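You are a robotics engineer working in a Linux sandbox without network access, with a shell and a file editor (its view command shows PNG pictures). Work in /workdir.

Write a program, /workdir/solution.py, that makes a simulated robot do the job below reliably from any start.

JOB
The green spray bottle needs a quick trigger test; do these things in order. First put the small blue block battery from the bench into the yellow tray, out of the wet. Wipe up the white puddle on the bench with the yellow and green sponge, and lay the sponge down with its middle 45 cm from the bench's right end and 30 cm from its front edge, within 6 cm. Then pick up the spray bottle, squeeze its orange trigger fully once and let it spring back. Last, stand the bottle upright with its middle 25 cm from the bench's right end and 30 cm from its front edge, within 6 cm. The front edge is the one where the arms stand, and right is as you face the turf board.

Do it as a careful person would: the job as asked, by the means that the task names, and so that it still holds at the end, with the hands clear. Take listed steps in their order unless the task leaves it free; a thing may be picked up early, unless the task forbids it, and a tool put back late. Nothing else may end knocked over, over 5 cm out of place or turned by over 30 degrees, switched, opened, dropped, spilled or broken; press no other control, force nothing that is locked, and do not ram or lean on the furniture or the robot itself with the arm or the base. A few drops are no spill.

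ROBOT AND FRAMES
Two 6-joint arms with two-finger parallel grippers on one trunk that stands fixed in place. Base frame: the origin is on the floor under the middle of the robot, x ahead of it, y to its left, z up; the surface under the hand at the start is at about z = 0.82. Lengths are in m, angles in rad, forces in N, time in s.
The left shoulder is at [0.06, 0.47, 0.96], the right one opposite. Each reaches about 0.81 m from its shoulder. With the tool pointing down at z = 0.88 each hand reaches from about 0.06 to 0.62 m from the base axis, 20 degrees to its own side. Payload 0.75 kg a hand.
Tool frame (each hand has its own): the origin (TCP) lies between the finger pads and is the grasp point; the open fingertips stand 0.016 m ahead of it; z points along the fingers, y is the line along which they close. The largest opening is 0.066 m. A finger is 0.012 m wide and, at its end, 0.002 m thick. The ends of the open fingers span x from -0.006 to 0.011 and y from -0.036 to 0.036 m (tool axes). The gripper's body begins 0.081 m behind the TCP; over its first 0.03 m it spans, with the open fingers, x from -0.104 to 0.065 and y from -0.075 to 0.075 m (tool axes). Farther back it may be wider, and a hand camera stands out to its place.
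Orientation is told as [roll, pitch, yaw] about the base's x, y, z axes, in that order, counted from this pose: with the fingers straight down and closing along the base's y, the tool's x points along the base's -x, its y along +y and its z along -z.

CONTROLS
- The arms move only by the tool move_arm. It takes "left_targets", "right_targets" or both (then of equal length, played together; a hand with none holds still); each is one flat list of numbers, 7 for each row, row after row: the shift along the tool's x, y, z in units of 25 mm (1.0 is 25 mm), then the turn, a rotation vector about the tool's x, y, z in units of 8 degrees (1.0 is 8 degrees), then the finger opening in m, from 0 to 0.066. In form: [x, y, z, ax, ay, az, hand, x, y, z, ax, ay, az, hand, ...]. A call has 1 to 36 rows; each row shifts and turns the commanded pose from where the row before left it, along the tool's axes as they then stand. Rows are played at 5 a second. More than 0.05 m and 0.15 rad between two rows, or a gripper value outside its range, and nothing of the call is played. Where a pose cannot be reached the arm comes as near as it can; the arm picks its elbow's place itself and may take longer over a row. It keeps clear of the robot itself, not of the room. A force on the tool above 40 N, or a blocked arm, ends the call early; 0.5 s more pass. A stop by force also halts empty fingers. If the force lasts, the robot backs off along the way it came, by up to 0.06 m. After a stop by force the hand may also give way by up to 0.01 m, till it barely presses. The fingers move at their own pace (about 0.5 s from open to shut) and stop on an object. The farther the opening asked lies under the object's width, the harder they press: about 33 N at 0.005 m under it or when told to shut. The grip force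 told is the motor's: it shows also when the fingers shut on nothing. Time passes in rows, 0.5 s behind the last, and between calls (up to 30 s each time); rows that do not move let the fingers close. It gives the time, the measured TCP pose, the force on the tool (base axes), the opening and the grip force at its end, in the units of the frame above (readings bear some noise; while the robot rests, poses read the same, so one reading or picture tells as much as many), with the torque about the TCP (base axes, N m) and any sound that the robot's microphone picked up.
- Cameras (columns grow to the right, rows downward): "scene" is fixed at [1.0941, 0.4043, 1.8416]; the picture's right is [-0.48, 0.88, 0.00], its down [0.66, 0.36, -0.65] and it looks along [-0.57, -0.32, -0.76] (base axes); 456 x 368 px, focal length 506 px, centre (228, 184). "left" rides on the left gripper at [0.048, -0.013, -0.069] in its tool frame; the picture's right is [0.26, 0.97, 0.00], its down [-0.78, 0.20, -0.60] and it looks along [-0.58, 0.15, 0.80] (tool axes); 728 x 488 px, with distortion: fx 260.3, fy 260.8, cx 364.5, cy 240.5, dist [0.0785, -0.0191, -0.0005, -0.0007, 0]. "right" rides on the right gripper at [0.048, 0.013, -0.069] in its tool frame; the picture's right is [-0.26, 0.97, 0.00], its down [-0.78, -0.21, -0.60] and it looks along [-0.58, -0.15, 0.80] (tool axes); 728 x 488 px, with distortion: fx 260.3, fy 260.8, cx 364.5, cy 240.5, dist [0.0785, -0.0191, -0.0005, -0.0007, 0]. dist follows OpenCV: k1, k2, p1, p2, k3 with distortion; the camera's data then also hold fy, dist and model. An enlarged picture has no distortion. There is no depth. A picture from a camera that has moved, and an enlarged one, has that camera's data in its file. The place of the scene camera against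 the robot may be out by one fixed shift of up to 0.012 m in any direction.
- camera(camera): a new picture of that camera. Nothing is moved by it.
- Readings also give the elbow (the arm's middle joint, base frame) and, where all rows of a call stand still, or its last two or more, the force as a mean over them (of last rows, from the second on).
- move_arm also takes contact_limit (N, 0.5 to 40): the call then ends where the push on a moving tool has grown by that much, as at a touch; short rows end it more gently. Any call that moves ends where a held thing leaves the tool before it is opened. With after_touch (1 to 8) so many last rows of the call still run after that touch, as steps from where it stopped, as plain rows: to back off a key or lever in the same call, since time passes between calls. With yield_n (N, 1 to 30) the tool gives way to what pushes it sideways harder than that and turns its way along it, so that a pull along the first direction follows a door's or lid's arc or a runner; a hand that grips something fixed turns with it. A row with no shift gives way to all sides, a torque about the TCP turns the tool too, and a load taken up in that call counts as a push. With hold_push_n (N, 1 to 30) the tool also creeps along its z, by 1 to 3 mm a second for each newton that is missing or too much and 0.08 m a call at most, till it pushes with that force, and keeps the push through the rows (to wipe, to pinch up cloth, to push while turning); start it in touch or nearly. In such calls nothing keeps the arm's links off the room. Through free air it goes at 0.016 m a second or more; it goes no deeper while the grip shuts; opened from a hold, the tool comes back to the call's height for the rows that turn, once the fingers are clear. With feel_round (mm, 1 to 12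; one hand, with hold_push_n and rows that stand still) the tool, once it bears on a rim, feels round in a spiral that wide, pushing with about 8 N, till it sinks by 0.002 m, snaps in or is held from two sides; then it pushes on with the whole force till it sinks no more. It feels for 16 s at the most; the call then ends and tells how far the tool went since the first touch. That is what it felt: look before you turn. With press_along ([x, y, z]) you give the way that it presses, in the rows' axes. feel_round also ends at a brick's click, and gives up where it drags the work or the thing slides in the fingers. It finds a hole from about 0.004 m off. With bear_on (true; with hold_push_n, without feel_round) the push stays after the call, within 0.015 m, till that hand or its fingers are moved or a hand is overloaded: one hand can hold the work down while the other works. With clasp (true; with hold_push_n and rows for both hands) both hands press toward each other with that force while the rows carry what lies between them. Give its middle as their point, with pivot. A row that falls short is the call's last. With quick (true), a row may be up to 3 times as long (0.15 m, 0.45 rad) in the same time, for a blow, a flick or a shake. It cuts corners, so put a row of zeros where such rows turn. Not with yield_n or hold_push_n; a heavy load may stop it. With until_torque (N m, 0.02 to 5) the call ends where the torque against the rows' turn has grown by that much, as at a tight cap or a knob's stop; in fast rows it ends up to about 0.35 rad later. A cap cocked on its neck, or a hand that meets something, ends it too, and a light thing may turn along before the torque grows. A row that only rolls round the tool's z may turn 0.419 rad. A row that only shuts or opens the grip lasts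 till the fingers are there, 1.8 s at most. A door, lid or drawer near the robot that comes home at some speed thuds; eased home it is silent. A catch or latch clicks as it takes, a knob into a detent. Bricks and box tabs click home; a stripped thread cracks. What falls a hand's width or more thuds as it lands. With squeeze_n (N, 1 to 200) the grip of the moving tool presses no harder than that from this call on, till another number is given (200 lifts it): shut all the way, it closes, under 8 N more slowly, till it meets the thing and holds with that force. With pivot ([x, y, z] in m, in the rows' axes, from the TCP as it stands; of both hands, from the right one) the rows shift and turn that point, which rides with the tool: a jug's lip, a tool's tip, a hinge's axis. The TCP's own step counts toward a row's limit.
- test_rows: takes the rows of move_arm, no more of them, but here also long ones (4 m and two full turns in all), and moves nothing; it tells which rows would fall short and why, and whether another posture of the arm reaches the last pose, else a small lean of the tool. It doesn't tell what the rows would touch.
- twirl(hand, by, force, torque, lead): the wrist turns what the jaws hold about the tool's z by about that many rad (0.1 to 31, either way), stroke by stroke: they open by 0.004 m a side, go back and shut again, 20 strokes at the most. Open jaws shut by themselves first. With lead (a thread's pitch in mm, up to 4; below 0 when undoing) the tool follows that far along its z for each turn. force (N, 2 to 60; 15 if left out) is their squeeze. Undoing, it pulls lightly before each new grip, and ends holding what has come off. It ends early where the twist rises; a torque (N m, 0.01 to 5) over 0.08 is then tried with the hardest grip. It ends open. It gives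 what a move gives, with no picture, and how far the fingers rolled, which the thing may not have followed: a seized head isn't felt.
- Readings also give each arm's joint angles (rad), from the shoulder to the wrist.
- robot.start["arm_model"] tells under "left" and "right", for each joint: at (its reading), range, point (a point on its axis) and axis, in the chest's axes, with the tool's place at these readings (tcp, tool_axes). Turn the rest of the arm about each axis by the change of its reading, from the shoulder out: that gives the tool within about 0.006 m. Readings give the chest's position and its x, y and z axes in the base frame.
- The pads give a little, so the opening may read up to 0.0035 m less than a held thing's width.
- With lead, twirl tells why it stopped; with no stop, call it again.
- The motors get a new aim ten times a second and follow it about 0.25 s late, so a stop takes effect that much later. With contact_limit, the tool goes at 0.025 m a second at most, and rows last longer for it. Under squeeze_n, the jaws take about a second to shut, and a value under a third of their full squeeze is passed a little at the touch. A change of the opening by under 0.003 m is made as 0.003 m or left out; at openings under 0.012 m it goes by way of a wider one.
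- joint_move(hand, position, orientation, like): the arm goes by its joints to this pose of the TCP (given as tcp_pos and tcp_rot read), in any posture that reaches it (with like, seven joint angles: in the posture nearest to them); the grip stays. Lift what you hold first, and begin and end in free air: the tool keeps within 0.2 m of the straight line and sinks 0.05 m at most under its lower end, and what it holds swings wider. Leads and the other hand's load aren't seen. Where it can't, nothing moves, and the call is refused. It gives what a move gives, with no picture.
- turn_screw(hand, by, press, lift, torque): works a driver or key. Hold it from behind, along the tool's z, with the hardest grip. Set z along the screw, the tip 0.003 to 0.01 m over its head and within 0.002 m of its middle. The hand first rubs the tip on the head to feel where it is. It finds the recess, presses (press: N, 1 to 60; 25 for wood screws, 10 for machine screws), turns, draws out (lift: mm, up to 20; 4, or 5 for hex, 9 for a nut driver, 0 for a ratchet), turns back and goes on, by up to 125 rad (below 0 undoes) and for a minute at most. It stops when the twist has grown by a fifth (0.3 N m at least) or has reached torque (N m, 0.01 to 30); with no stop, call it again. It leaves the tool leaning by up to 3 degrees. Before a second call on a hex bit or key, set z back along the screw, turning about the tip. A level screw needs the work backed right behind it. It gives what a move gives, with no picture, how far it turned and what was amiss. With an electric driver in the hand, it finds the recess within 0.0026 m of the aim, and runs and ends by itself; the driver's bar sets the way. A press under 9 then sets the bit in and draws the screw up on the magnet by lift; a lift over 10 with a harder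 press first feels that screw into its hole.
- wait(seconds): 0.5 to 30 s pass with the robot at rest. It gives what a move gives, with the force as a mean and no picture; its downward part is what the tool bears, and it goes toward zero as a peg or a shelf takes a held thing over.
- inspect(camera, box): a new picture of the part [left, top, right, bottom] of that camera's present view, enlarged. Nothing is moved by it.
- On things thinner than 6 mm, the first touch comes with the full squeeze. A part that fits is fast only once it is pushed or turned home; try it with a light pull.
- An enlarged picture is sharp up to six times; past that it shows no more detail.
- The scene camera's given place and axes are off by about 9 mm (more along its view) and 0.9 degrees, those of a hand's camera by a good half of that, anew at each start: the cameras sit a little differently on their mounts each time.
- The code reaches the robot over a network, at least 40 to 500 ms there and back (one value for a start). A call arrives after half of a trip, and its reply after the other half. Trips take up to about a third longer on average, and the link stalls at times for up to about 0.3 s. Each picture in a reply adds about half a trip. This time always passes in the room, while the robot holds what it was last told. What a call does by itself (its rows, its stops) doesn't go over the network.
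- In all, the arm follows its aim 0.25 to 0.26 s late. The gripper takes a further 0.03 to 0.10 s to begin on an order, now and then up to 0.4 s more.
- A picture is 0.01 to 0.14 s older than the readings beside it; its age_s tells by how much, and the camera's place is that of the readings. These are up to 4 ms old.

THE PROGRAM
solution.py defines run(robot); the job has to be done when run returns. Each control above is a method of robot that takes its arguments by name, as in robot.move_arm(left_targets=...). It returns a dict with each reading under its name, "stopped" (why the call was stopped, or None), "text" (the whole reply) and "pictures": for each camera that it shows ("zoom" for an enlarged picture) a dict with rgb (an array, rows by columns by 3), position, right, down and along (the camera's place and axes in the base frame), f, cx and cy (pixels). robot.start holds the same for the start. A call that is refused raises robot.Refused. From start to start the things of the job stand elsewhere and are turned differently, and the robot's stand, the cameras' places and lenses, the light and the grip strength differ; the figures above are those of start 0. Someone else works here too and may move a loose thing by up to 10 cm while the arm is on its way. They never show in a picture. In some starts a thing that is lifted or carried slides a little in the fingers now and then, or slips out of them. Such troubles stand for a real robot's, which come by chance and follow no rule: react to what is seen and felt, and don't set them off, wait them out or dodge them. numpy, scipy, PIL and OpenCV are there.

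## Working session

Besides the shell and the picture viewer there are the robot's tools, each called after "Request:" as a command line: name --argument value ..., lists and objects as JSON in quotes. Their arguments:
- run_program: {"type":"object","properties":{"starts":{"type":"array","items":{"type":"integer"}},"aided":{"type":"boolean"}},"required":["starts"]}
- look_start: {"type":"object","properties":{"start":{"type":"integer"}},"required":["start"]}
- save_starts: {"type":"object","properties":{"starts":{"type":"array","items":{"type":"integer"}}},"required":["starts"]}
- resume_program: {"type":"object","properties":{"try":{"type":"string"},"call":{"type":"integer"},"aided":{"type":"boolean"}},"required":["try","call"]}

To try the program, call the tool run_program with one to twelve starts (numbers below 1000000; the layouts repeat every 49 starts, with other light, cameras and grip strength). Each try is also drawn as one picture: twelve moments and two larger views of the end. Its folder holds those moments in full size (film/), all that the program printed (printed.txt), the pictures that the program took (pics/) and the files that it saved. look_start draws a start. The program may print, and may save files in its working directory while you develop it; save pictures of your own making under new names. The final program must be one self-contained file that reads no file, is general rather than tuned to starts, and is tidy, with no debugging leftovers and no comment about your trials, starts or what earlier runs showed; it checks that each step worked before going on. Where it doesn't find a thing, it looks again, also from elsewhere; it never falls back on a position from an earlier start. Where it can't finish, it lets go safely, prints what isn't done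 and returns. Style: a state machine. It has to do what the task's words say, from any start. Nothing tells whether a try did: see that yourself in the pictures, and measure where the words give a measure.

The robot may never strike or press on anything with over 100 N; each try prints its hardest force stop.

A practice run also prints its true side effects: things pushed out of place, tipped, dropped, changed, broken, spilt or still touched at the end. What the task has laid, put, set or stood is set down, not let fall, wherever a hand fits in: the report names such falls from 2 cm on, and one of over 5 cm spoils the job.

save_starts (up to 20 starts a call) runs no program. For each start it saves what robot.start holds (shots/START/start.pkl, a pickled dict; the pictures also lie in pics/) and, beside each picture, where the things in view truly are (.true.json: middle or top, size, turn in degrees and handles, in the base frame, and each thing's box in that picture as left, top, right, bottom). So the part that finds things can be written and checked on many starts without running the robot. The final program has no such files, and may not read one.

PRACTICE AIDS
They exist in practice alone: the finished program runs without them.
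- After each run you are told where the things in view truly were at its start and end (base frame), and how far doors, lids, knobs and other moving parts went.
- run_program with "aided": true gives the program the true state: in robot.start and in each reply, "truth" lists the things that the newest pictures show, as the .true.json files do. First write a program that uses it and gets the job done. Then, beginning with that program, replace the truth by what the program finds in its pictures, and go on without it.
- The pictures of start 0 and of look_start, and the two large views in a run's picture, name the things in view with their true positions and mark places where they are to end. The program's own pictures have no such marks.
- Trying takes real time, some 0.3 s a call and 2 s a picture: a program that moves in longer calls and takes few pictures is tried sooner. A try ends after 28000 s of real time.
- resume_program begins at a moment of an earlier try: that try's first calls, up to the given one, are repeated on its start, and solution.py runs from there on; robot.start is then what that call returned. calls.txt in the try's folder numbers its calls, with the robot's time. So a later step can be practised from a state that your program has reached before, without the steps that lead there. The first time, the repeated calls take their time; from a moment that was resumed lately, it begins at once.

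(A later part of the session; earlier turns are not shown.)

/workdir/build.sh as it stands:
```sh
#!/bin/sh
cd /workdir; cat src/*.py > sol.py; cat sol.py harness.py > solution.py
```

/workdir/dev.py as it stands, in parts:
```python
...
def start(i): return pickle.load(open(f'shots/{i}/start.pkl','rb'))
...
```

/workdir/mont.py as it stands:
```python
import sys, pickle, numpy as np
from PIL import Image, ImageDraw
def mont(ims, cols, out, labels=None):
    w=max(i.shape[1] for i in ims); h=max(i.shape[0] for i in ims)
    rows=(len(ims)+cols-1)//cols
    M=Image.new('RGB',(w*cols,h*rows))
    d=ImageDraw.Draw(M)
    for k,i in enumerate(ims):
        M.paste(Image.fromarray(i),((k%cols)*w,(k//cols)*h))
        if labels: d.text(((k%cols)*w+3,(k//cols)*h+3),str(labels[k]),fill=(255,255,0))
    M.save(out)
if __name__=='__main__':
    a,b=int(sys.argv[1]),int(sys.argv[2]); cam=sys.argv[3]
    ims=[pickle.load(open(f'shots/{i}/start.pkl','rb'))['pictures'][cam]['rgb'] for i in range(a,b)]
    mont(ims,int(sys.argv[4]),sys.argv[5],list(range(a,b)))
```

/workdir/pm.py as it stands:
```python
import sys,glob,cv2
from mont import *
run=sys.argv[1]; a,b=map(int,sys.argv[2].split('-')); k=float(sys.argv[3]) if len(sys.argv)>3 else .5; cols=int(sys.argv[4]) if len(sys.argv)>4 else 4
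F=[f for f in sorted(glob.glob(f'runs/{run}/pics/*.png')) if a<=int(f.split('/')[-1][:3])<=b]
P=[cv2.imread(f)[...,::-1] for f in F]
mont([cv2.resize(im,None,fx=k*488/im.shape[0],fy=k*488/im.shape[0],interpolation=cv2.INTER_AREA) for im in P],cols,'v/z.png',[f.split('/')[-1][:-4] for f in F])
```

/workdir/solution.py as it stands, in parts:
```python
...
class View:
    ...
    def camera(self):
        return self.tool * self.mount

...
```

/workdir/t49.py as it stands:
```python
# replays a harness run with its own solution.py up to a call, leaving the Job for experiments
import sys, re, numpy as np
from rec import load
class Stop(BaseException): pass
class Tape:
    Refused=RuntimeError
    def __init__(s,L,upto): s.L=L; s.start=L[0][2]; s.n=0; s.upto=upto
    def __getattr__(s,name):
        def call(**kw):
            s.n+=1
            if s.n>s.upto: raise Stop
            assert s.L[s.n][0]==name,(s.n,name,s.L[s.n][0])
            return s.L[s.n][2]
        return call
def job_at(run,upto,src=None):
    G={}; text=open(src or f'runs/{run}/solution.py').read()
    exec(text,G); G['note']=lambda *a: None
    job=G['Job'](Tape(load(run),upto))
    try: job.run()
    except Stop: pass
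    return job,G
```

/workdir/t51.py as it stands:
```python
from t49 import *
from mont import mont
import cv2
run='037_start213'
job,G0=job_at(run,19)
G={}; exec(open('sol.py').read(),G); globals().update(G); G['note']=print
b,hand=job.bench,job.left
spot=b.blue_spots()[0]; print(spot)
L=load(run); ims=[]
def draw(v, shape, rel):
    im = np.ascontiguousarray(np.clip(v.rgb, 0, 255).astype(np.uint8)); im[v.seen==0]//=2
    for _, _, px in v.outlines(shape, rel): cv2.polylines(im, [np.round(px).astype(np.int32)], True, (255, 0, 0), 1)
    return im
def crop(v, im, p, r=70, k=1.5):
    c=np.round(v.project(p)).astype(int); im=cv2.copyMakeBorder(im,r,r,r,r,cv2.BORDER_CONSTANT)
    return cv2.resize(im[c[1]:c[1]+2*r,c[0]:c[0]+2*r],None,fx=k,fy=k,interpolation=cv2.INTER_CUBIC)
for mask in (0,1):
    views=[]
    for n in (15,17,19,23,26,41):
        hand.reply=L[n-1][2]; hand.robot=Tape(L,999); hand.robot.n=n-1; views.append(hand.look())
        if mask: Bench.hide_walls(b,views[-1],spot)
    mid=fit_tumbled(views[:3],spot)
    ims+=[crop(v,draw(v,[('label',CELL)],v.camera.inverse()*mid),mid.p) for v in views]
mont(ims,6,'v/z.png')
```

View /workdir/v/z.png

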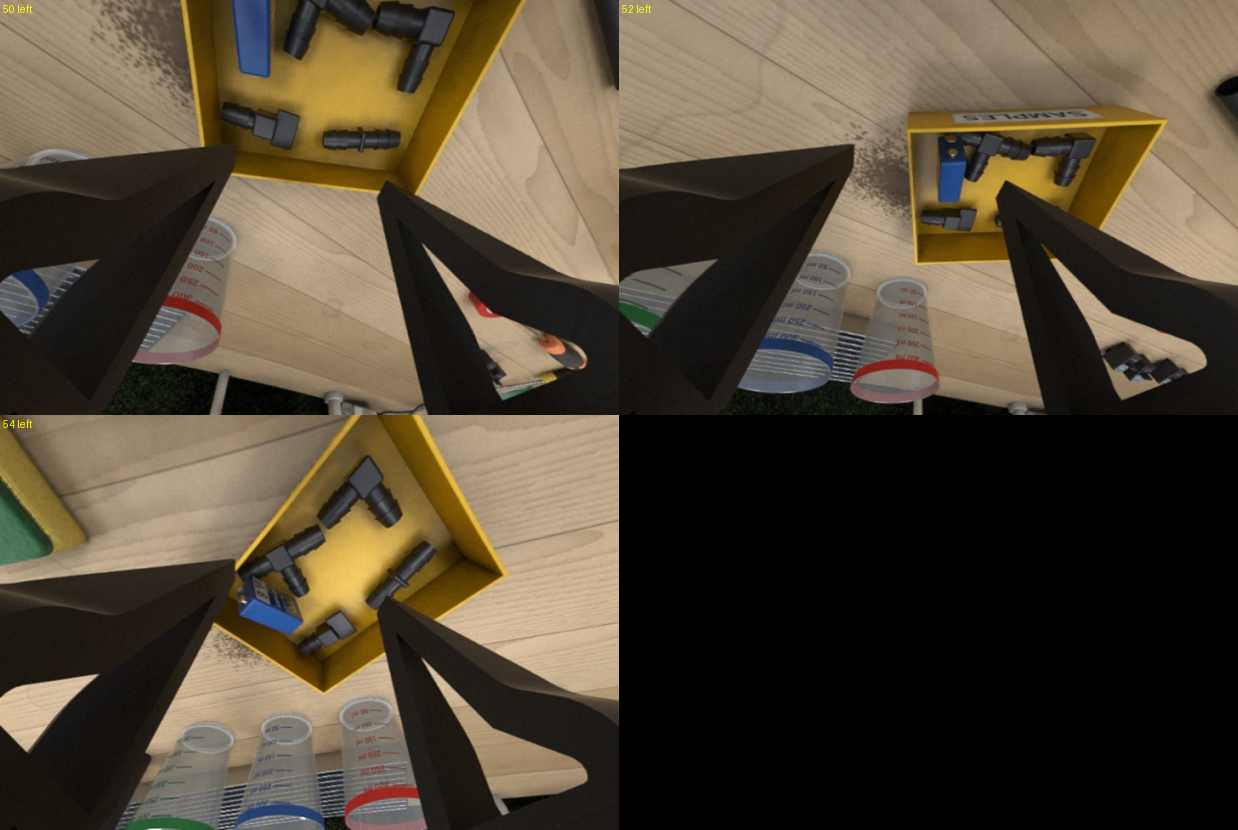

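```bash
cd /workdir; sed -i "s/^run=/RUN=/; s/job_at(run/job_at(RUN/; s/load(run)/load(RUN)/" t51.py; python3 t51.py
```

```text
[0.54721739 0.2275942  0.84      ]
tumbled [0.54189217 0.22492755 0.85357176] [0.54717081 0.22375078 0.84078741] [0.18284302 0.96140804 0.20557968] 0.05464075502089236
tumbled [0.54189217 0.22492755 0.85357176] [0.54717081 0.22375078 0.84078741] [0.18284302 0.96140804 0.20557968] 0.05464075502089236
```

View /workdir/v/z.png

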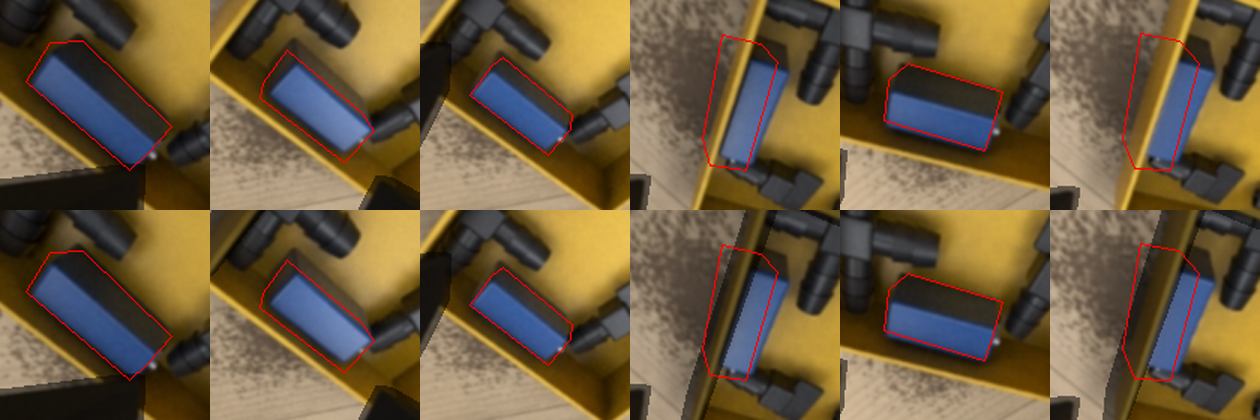

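Request:
resume_program --try "036_start213" --call 114

```text
start 213: the program ran to its end; ended at 257 s after 59 calls; force stops 0; side effects: battery new was dropped, not set down; sponge was laid on the spill, not wiped over it; block battery was let fall 7 cm into its place; picture: runs/038_start213/film.png
truly, at the start (base frame, m): block battery middle [0.516, -0.091, 0.828], turned -19.0 degrees; samples tray middle [0.514, 0.284, 0.84], turned -57.0 degrees; sponge middle [0.408, 0.098, 0.836]; bench top top [0.615, 0.32, 0.82], turned -90.0 degrees; small spray bottle trigger middle [0.405, -0.281, 1.0], turned to -0.0 degrees (shut 0.0, open 20.0); small spray bottle middle [0.436, -0.284, 0.932], turned -6.0 degrees; barbed tee middle [0.51, 0.248, 0.831], turned -57.0 degrees; barbed elbow middle [0.474, 0.304, 0.831], turned -58.0 degrees; filter head middle [0.7, -0.18, 0.917], turned -90.0 degrees; sprinkler cap with the brown nozzle middle [0.705, -0.085, 0.946], turned -90.0 degrees; barbed end stop middle [0.56, 0.267, 0.831], turned -67.0 degrees; pipe offcut middle [0.38, 0.4, 0.828], turned -90.0 degrees; barbed joiner middle [0.525, 0.326, 0.831], turned -49.0 degrees; sprinkler riser with the brown nozzle middle [0.705, -0.085, 0.9], slid to -0.0 (shut 0.0, open 0.08)
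truly, at the end (base frame, m): block battery middle [0.527, 0.277, 0.836], turned -9.0 degrees; samples tray middle [0.535, 0.268, 0.84], turned -65.0 degrees; sponge middle [0.408, 0.097, 0.836]; bench top top [0.615, 0.32, 0.82], turned -90.0 degrees; small spray bottle trigger middle [0.405, -0.281, 1.0], turned to -0.0 degrees (shut 0.0, open 20.0); small spray bottle middle [0.436, -0.284, 0.932], turned -6.0 degrees; pipe offcut middle [0.38, 0.4, 0.828], turned -90.0 degrees; barbed elbow middle [0.496, 0.295, 0.831], turned -65.0 degrees; barbed joiner middle [0.55, 0.31, 0.831], turned -58.0 degrees; barbed tee middle [0.517, 0.217, 0.831], turned -63.0 degrees; barbed end stop middle [0.574, 0.246, 0.831], turned -45.0 degrees
truly, parts that move: small spray bottle trigger turns from 0 (shut) to 20 (open) degrees: -0 at the start, -0 to -0 on the way, -0 at the end; sprinkler riser with the brown nozzle slides from 0 (shut) to 80 (open) mm: -0 at the start, -0 to -0 on the way, -0 at the end; sprinkler riser with the green nozzle slides from 0 (shut) to 45 (open) mm: -0 at the start, -0 to -0 on the way, -0 at the end
not done: wipe up the puddle
not done: lay the sponge in its place
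not done: squeeze the trigger
not done: stand the bottle in its place
```

```bash
cd /workdir; cat runs/038_start213/log.txt | cut -c1-200 | grep -v "camera {" | tail -n +13 | head -70; 
```

```text
tumbled [0.542 0.225 0.854] [0.547 0.224 0.841] [0.184 0.959 0.214] 0.054
  #20 206.9 l 2  [0.5114, 0.2972, 0.9445] F [-2.7, 0.5, -8.8] w 0.066 0.0 
   locate options [(True, 11.8, [0.0, -3.0]), (False, 11.6, [0.0, -4.0])]
locate tray [0.515 0.282] moved [ 0.1 -3.3] 1.2 score 11.8 err [1.7 0.8 1.7] [ 4.6 -2.8 -0.3]
battery plan left 37.8 az180 ln15
  #22 210.3 l 10  [0.5289, 0.2117, 0.9451] F [-19.8, 13.6, -4.8] w 0.043 0.0 
   locate options [(True, 1.4, [0.0, 9.0]), (False, 4.5, [-0.0, 16.0])]
locate battery [0.547 0.24 ] moved [-0.1 16.5] 177.8 score 4.5 err [1.7 0.8 6.2] [ 5.2 -2.7 -0.3]
  #24 211.9 l 4  [0.522, 0.2073, 0.9813] F [-7.3, 5.5, -8.5] w 0.043 0.0 
battery plan left 97.0 az-90 ln15
  #25 215.8 l 14  [0.531, 0.2539, 0.9402] F [-18.6, 5.6, -3.6] w 0.061 0.1 
   locate options [(True, 3.5, [6.0, -19.0]), (False, 4.0, [2.0, -15.0])]
locate battery [0.553 0.221] moved [  6.  -19.1] -7.7 score 3.5 err [ 1.7  0.8 15.3] [ 5.4 -2.6 -0.3]
  #27 218.9 l 11  [0.5498, 0.2232, 0.8682] F [-19.3, 7.3, 0.7] w 0.061 0.0 
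   locate options [(True, 4.1, [-0.0, -5.0]), (False, 4.0, [-4.0, -0.0])]
locate battery [0.553 0.216] moved [-0.4 -5.3] -3.1 score 4.1 err [1.7 0.8 6. ] [ 5.  -2.  -0.3]
  #29 221.1 l 7  [0.5561, 0.2136, 0.8582] F [-10.0, 5.6, 7.8] w 0.061 0.0 
  #30 222.7 l 5  [0.5568, 0.2131, 0.8576] F [5.9, -1.3, 13.2] w 0.061 0.4 
  #31 224.2 l 5  [0.555, 0.2129, 0.8574] F [-5.4, 3.3, 14.3] w 0.061 1.9 
  #32 225.6 l 3  [0.5536, 0.2124, 0.857] F [-1.4, 2.6, 15.5] w 0.047 30.3 
  #33 227.6 l 7  [0.5495, 0.2125, 0.8746] F [-2.2, 0.9, -8.0] w 0.047 30.6 
in hand battery 0.766 [-10.5   2.6   2.4] [ 6.2  1.3 -4.5]
tray plan 0.601 [0.003 0.002 0.045] az-147 ln16
  #35 230.2 l 9  [0.4848, 0.3047, 0.9748] F [17.3, -5.8, -0.2] w 0.047 31.1 
   locate options [(True, 5.3, [26.0, -4.0])]
locate tray [0.541 0.278] moved [26.  -4.5] -8.4 score 5.3 err [1.7 0.8 4.3] [ 6.5 -2.9 -0.3]
  #37 231.6 l 3  [0.4785, 0.3072, 1.0099] F [-1.4, -0.1, -10.1] w 0.047 30.7 
tray plan 0.505 [0.005 0.005 0.045] az-117 ln16
  #38 233.0 l 4  [0.5002, 0.2935, 0.9924] F [4.1, 0.1, 6.7] w 0.047 30.4 
   locate options [(True, 7.2, [-4.0, 4.0]), (False, 7.2, [-4.0, 3.0])]
locate tray [0.537 0.282] moved [-3.9  3.6] -0.212 score 7.2 err [1.7 0.8 5.5] [ 7.1 -2.  -0.3]
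  #40 235.4 l 8  [0.5131, 0.2851, 0.9266] F [-1.1, -0.4, 4.6] w 0.047 30.7 
   locate options [(True, 6.3, [-0.0, -3.0]), (False, 4.3, [-29.0, -17.0])]
locate tray [0.537 0.279] moved [-0.5 -2.8] 1.0 score 6.3 err [1.7 0.8 3.4] [ 7.  -2.  -0.3]
  #42 237.2 l 5  [0.525, 0.2794, 0.8983] F [4.8, -0.4, 6.4] w 0.047 30.6 
in hand battery 0.861 [ 0.123 -0.485 -0.468] [1.9 0.8 1.1]
  #44 238.9 l 5  [0.5273, 0.2794, 0.8727] F [4.3, -1.4, 5.4] w 0.047 30.6 
  #45 240.1 l 3  [0.5284, 0.2826, 0.8778] F [2.3, -1.5, -7.6] w 0.047 30.6 
  #46 241.7 l 5  [0.5276, 0.2803, 0.8667] F [4.9, -0.7, 5.5] w 0.047 30.7 
  #47 243.0 l 4  [0.527, 0.2806, 0.8599] F [-11.7, 3.0, 4.8] w 0.047 30.3 
  #48 244.4 l 4  [0.5303, 0.2798, 0.8595] F [-0.2, -0.3, 12.6] w 0.047 30.8 
  #49 245.2 l 1  [0.5303, 0.2798, 0.8594] F [0.3, -1.5, 5.9] w 0.047 30.8 
  #50 246.5 l 3  [0.5297, 0.2816, 0.857] F [4.0, -0.6, 4.8] w 0.057 0.1 
  #51 248.3 l 6  [0.5314, 0.2808, 0.9025] F [-2.1, 0.8, -9.0] w 0.057 0.0 
  #52 250.4 l 8  [0.5163, 0.2907, 0.9676] F [-1.9, 0.2, -10.5] w 0.057 0.1 
  #53 252.1 l 5  [0.5334, 0.2926, 0.962] F [-21.3, 7.3, -5.6] w 0.066 0.0 
   locate options [(True, 10.9, [-2.0, -7.0]), (False, 11.0, [-3.0, -7.0])]
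locate tray [0.534 0.272] moved [-2.3 -7.3] -1.2 score 10.9 err [1.7 0.8 1.8] [ 5.  -2.2 -0.3]
  #55 254.4 l 8  [0.5338, 0.2949, 1.0137] F [-6.4, 2.5, -10.3] w 0.066 0.0 
  #56 257.0 l 10  [0.2736, 0.3966, 1.12] F [8.6, -3.2, 8.2] w 0.066 0.2 
cpu 8.2
```

```bash
cd /workdir; for r in runs/034*; do echo $r; grep -v "^  #" $r/log.txt | grep -A200 DROP | grep "DROP\|tumbled\|tray plan\|SETBACK\|battery plan" | cut -c1-110; done; ./pm.py 2>/dev/null; cat runs/038_start213/calls.txt | tail -3
```

```text
runs/034_start1
DROP tray [0.544 0.319 0.885]
SETBACK stow_battery dropped on purpose
tumbled [0.535 0.314 0.845] [0.539 0.313 0.836] [0.112 0.152 0.982] 0.073
battery plan left 47.9 az-0 ln5
tray plan 9.2 [ 0.004 -0.004  0.034] az-76 ln5
runs/034_start17
DROP roll [0.479 0.104 0.845]
SETBACK stow_battery dropped on purpose
tumbled [ 0.486 -0.029  0.841] [ 0.487 -0.027  0.835] [ 0.092  0.991 -0.102] 0.053
battery plan left 26.9 az180 ln30
tray plan 3.5 [0.012 0.    0.029] az-180 ln29
runs/034_start2
DROP sponge edge [0.386 0.166 0.859]
SETBACK stow_battery dropped on purpose
tumbled [0.375 0.113 0.839] [0.376 0.112 0.834] [ 0.017 -0.121 -0.993] 0.083
battery plan left 14.5 az180 ln15
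tray plan 13.1 [0.012 0.003 0.024] az-150 ln15
runs/034_start3
DROP sponge top [0.378 0.332 0.865]
SETBACK stow_battery dropped on purpose
tumbled [0.371 0.338 0.864] [0.373 0.339 0.867] [ 0.131 -0.22   0.967] 0.113
battery plan left 45.5 az-0 ln25
tray plan 16.0 [-0.007 -0.001  0.025] az-74 ln25
runs/034_start6
DROP tray [0.566 0.328 0.885]
SETBACK stow_battery dropped on purpose
tumbled [0.598 0.339 0.842] [0.603 0.34  0.837] [-0.258  0.298  0.919] 0.076
battery plan left 97.6 az-8 ln20
SETBACK pick_battery the jaws missed the battery
tumbled [0.604 0.348 0.852] [0.612 0.346 0.844] [-0.605  0.796 -0.003] 0.041
battery plan left 78.5 az-172 ln25
SETBACK pick_battery the left arm stopped in row 6 (left hand): the held thing left the tool; the commanded po
tumbled [0.601 0.346 0.851] [0.613 0.346 0.841] [-0.631  0.776 -0.02 ] 0.037
battery plan left 80.4 az-172 ln15
tumbled [0.428 0.126 0.848] [0.431 0.124 0.837] [-0.168 -0.986 -0.024] 0.063
battery plan left 13.2 az180 ln25
tray plan 41.9 [-0.001  0.007  0.024] az-14 ln24
tray plan 4.7 [ 0.002 -0.001  0.024] az1 ln24
SETBACK stow_battery the tray is not in sight
tumbled [0.42  0.337 0.846] [0.422 0.338 0.837] [ 0.171 -0.985 -0.035] 0.059
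battery plan left 18.0 az-0 ln25
tray plan 12.4 [0.007 0.    0.029] az-15 ln25
tray plan 4.3 [0.007 0.    0.029] az-15 ln25
tray plan 3.7 [0.007 0.    0.029] az-15 ln25
SETBACK stow_battery the tray is not in sight
tumbled [0.435 0.26  0.847] [0.438 0.259 0.838] [ 0.194 -0.974 -0.119] 0.06
battery plan left 65.0 az180 ln25
tray plan 32.4 [0.006 0.006 0.026] az0 ln23
runs/034_start7
DROP sponge edge [0.403 0.227 0.859]
SETBACK stow_battery dropped on purpose
tumbled [0.419 0.281 0.836] [0.42  0.281 0.831] [-0.041  0.101 -0.994] 0.088
battery plan left 14.2 az-0 ln20
tray plan 5.8 [-0.007 -0.001  0.025] az-75 ln20
171 252.1 s camera
172 254.4 s move_arm
173 257.0 s move_arm
```

View /workdir/runs/038_start213/film.png

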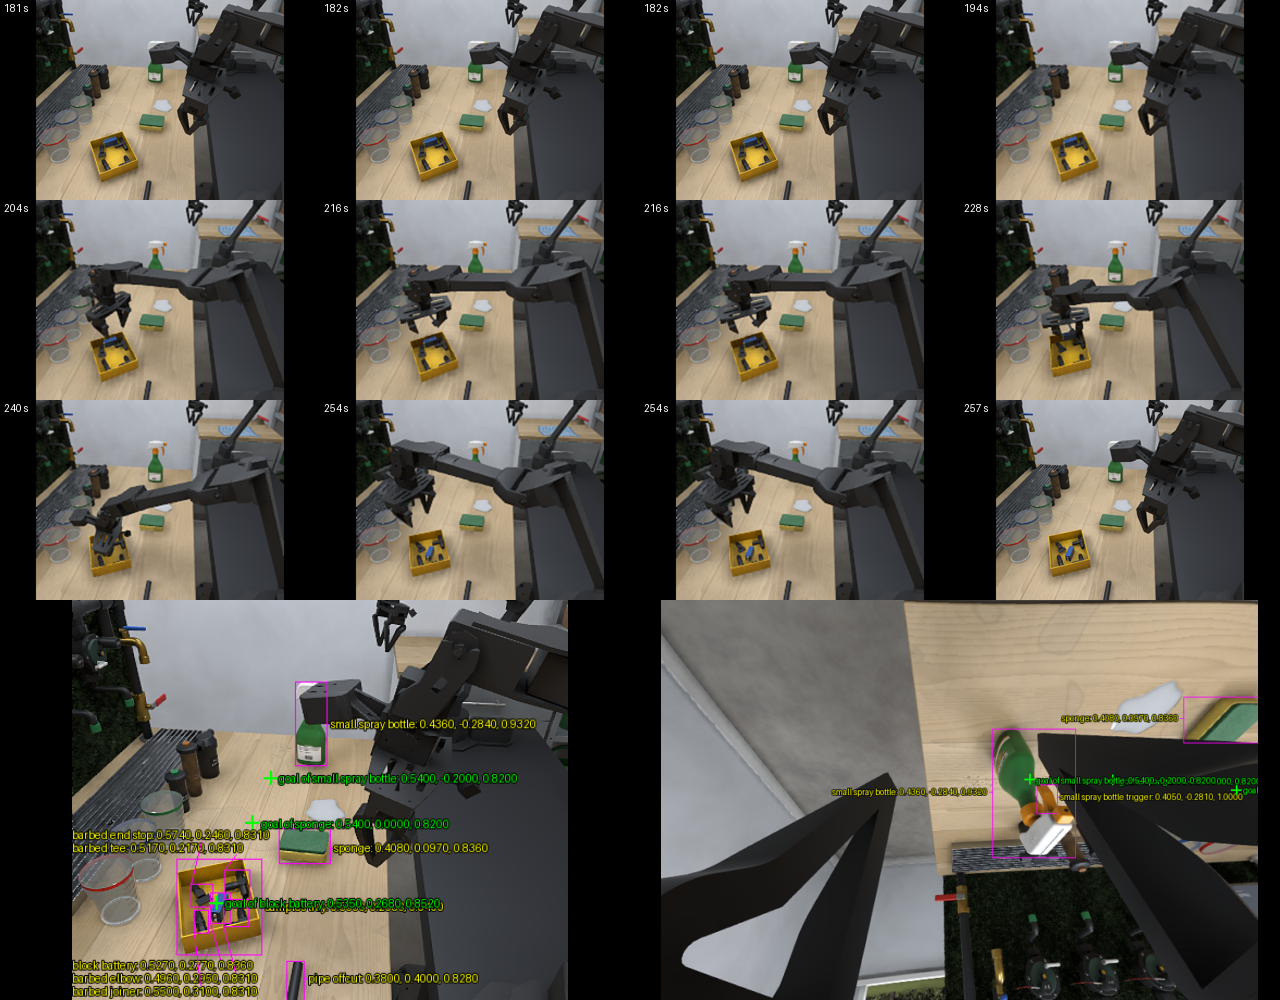

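```bash
cd /workdir; cat > dev_resume.py <<'EOF'

# ======== practice: going on from a moment of an earlier try
class Job(Job):
    def rise(self):
        self.battery_upset = self.robot.start['time'] > 1
        return super().rise()
_run2 = run
def run(robot):
    if 'left' not in robot.start.get('pictures', {}):
        robot.start['pictures'] = {s: robot.camera(camera=s)['pictures'][s] for s in ('left', 'right', 'scene')}
    _run2(robot)
EOF
./build.sh; cat dev_resume.py >> solution.py
```

```text
(no output)
```

Request:
resume_program --try "031_start213" --call 74

```text
start 213: the program ran to its end; ended at 376 s after 162 calls; force stops 0; side effects: none; picture: runs/039_start213/film.png
truly, at the start (base frame, m): block battery middle [0.516, -0.091, 0.828], turned -19.0 degrees; samples tray middle [0.514, 0.284, 0.84], turned -57.0 degrees; sponge middle [0.408, 0.098, 0.836]; bench top top [0.615, 0.32, 0.82], turned -90.0 degrees; small spray bottle trigger middle [0.405, -0.281, 1.0], turned to -0.0 degrees (shut 0.0, open 20.0); small spray bottle middle [0.436, -0.284, 0.932], turned -6.0 degrees; barbed tee middle [0.51, 0.248, 0.831], turned -57.0 degrees; barbed elbow middle [0.474, 0.304, 0.831], turned -58.0 degrees; filter head middle [0.7, -0.18, 0.917], turned -90.0 degrees; sprinkler cap with the brown nozzle middle [0.705, -0.085, 0.946], turned -90.0 degrees; barbed end stop middle [0.56, 0.267, 0.831], turned -67.0 degrees; pipe offcut middle [0.38, 0.4, 0.828], turned -90.0 degrees; barbed joiner middle [0.525, 0.326, 0.831], turned -49.0 degrees; sprinkler riser with the brown nozzle middle [0.705, -0.085, 0.9], slid to -0.0 (shut 0.0, open 0.08)
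truly, at the end (base frame, m): block battery middle [0.507, 0.298, 0.831], turned 4.0 degrees; samples tray middle [0.514, 0.285, 0.84], turned -58.0 degrees; sponge middle [0.531, -0.006, 0.836]; bench top top [0.615, 0.32, 0.82], turned -90.0 degrees; small spray bottle trigger middle [0.503, -0.219, 1.0], turned to -0.0 degrees (shut 0.0, open 20.0); small spray bottle middle [0.529, -0.203, 0.932], turned 30.0 degrees; pipe offcut middle [0.38, 0.4, 0.828], turned -90.0 degrees; barbed elbow middle [0.475, 0.304, 0.831], turned -58.0 degrees; barbed joiner middle [0.525, 0.327, 0.831], turned -50.0 degrees; barbed tee middle [0.51, 0.249, 0.831], turned -58.0 degrees; barbed end stop middle [0.56, 0.268, 0.831], turned -68.0 degrees
truly, parts that move: small spray bottle trigger turns from 0 (shut) to 20 (open) degrees: -0 at the start, -0 to 20 on the way, -0 at the end; sprinkler riser with the brown nozzle slides from 0 (shut) to 80 (open) mm: -0 at the start, -0 to -0 on the way, -0 at the end; sprinkler riser with the green nozzle slides from 0 (shut) to 45 (open) mm: -0 at the start, -0 to -0 on the way, -0 at the end
```

```bash
cd /workdir; ./build.sh; cat sm.sh
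```

```text
#!/bin/sh
# short log of runs: sm.sh RUNPREFIX [pattern]
for d in /workdir/runs/$1*; do echo "== $(basename $d)"; grep -E "${2:-^(survey|SETBACK|.* plan|still|sponge entry|cpu)|heard|left the|stopped}" $d/log.txt | cut -c1-${3:-210}; grep -v "^[a-z_]*: " $d/printed.txt | tail -12; done
```

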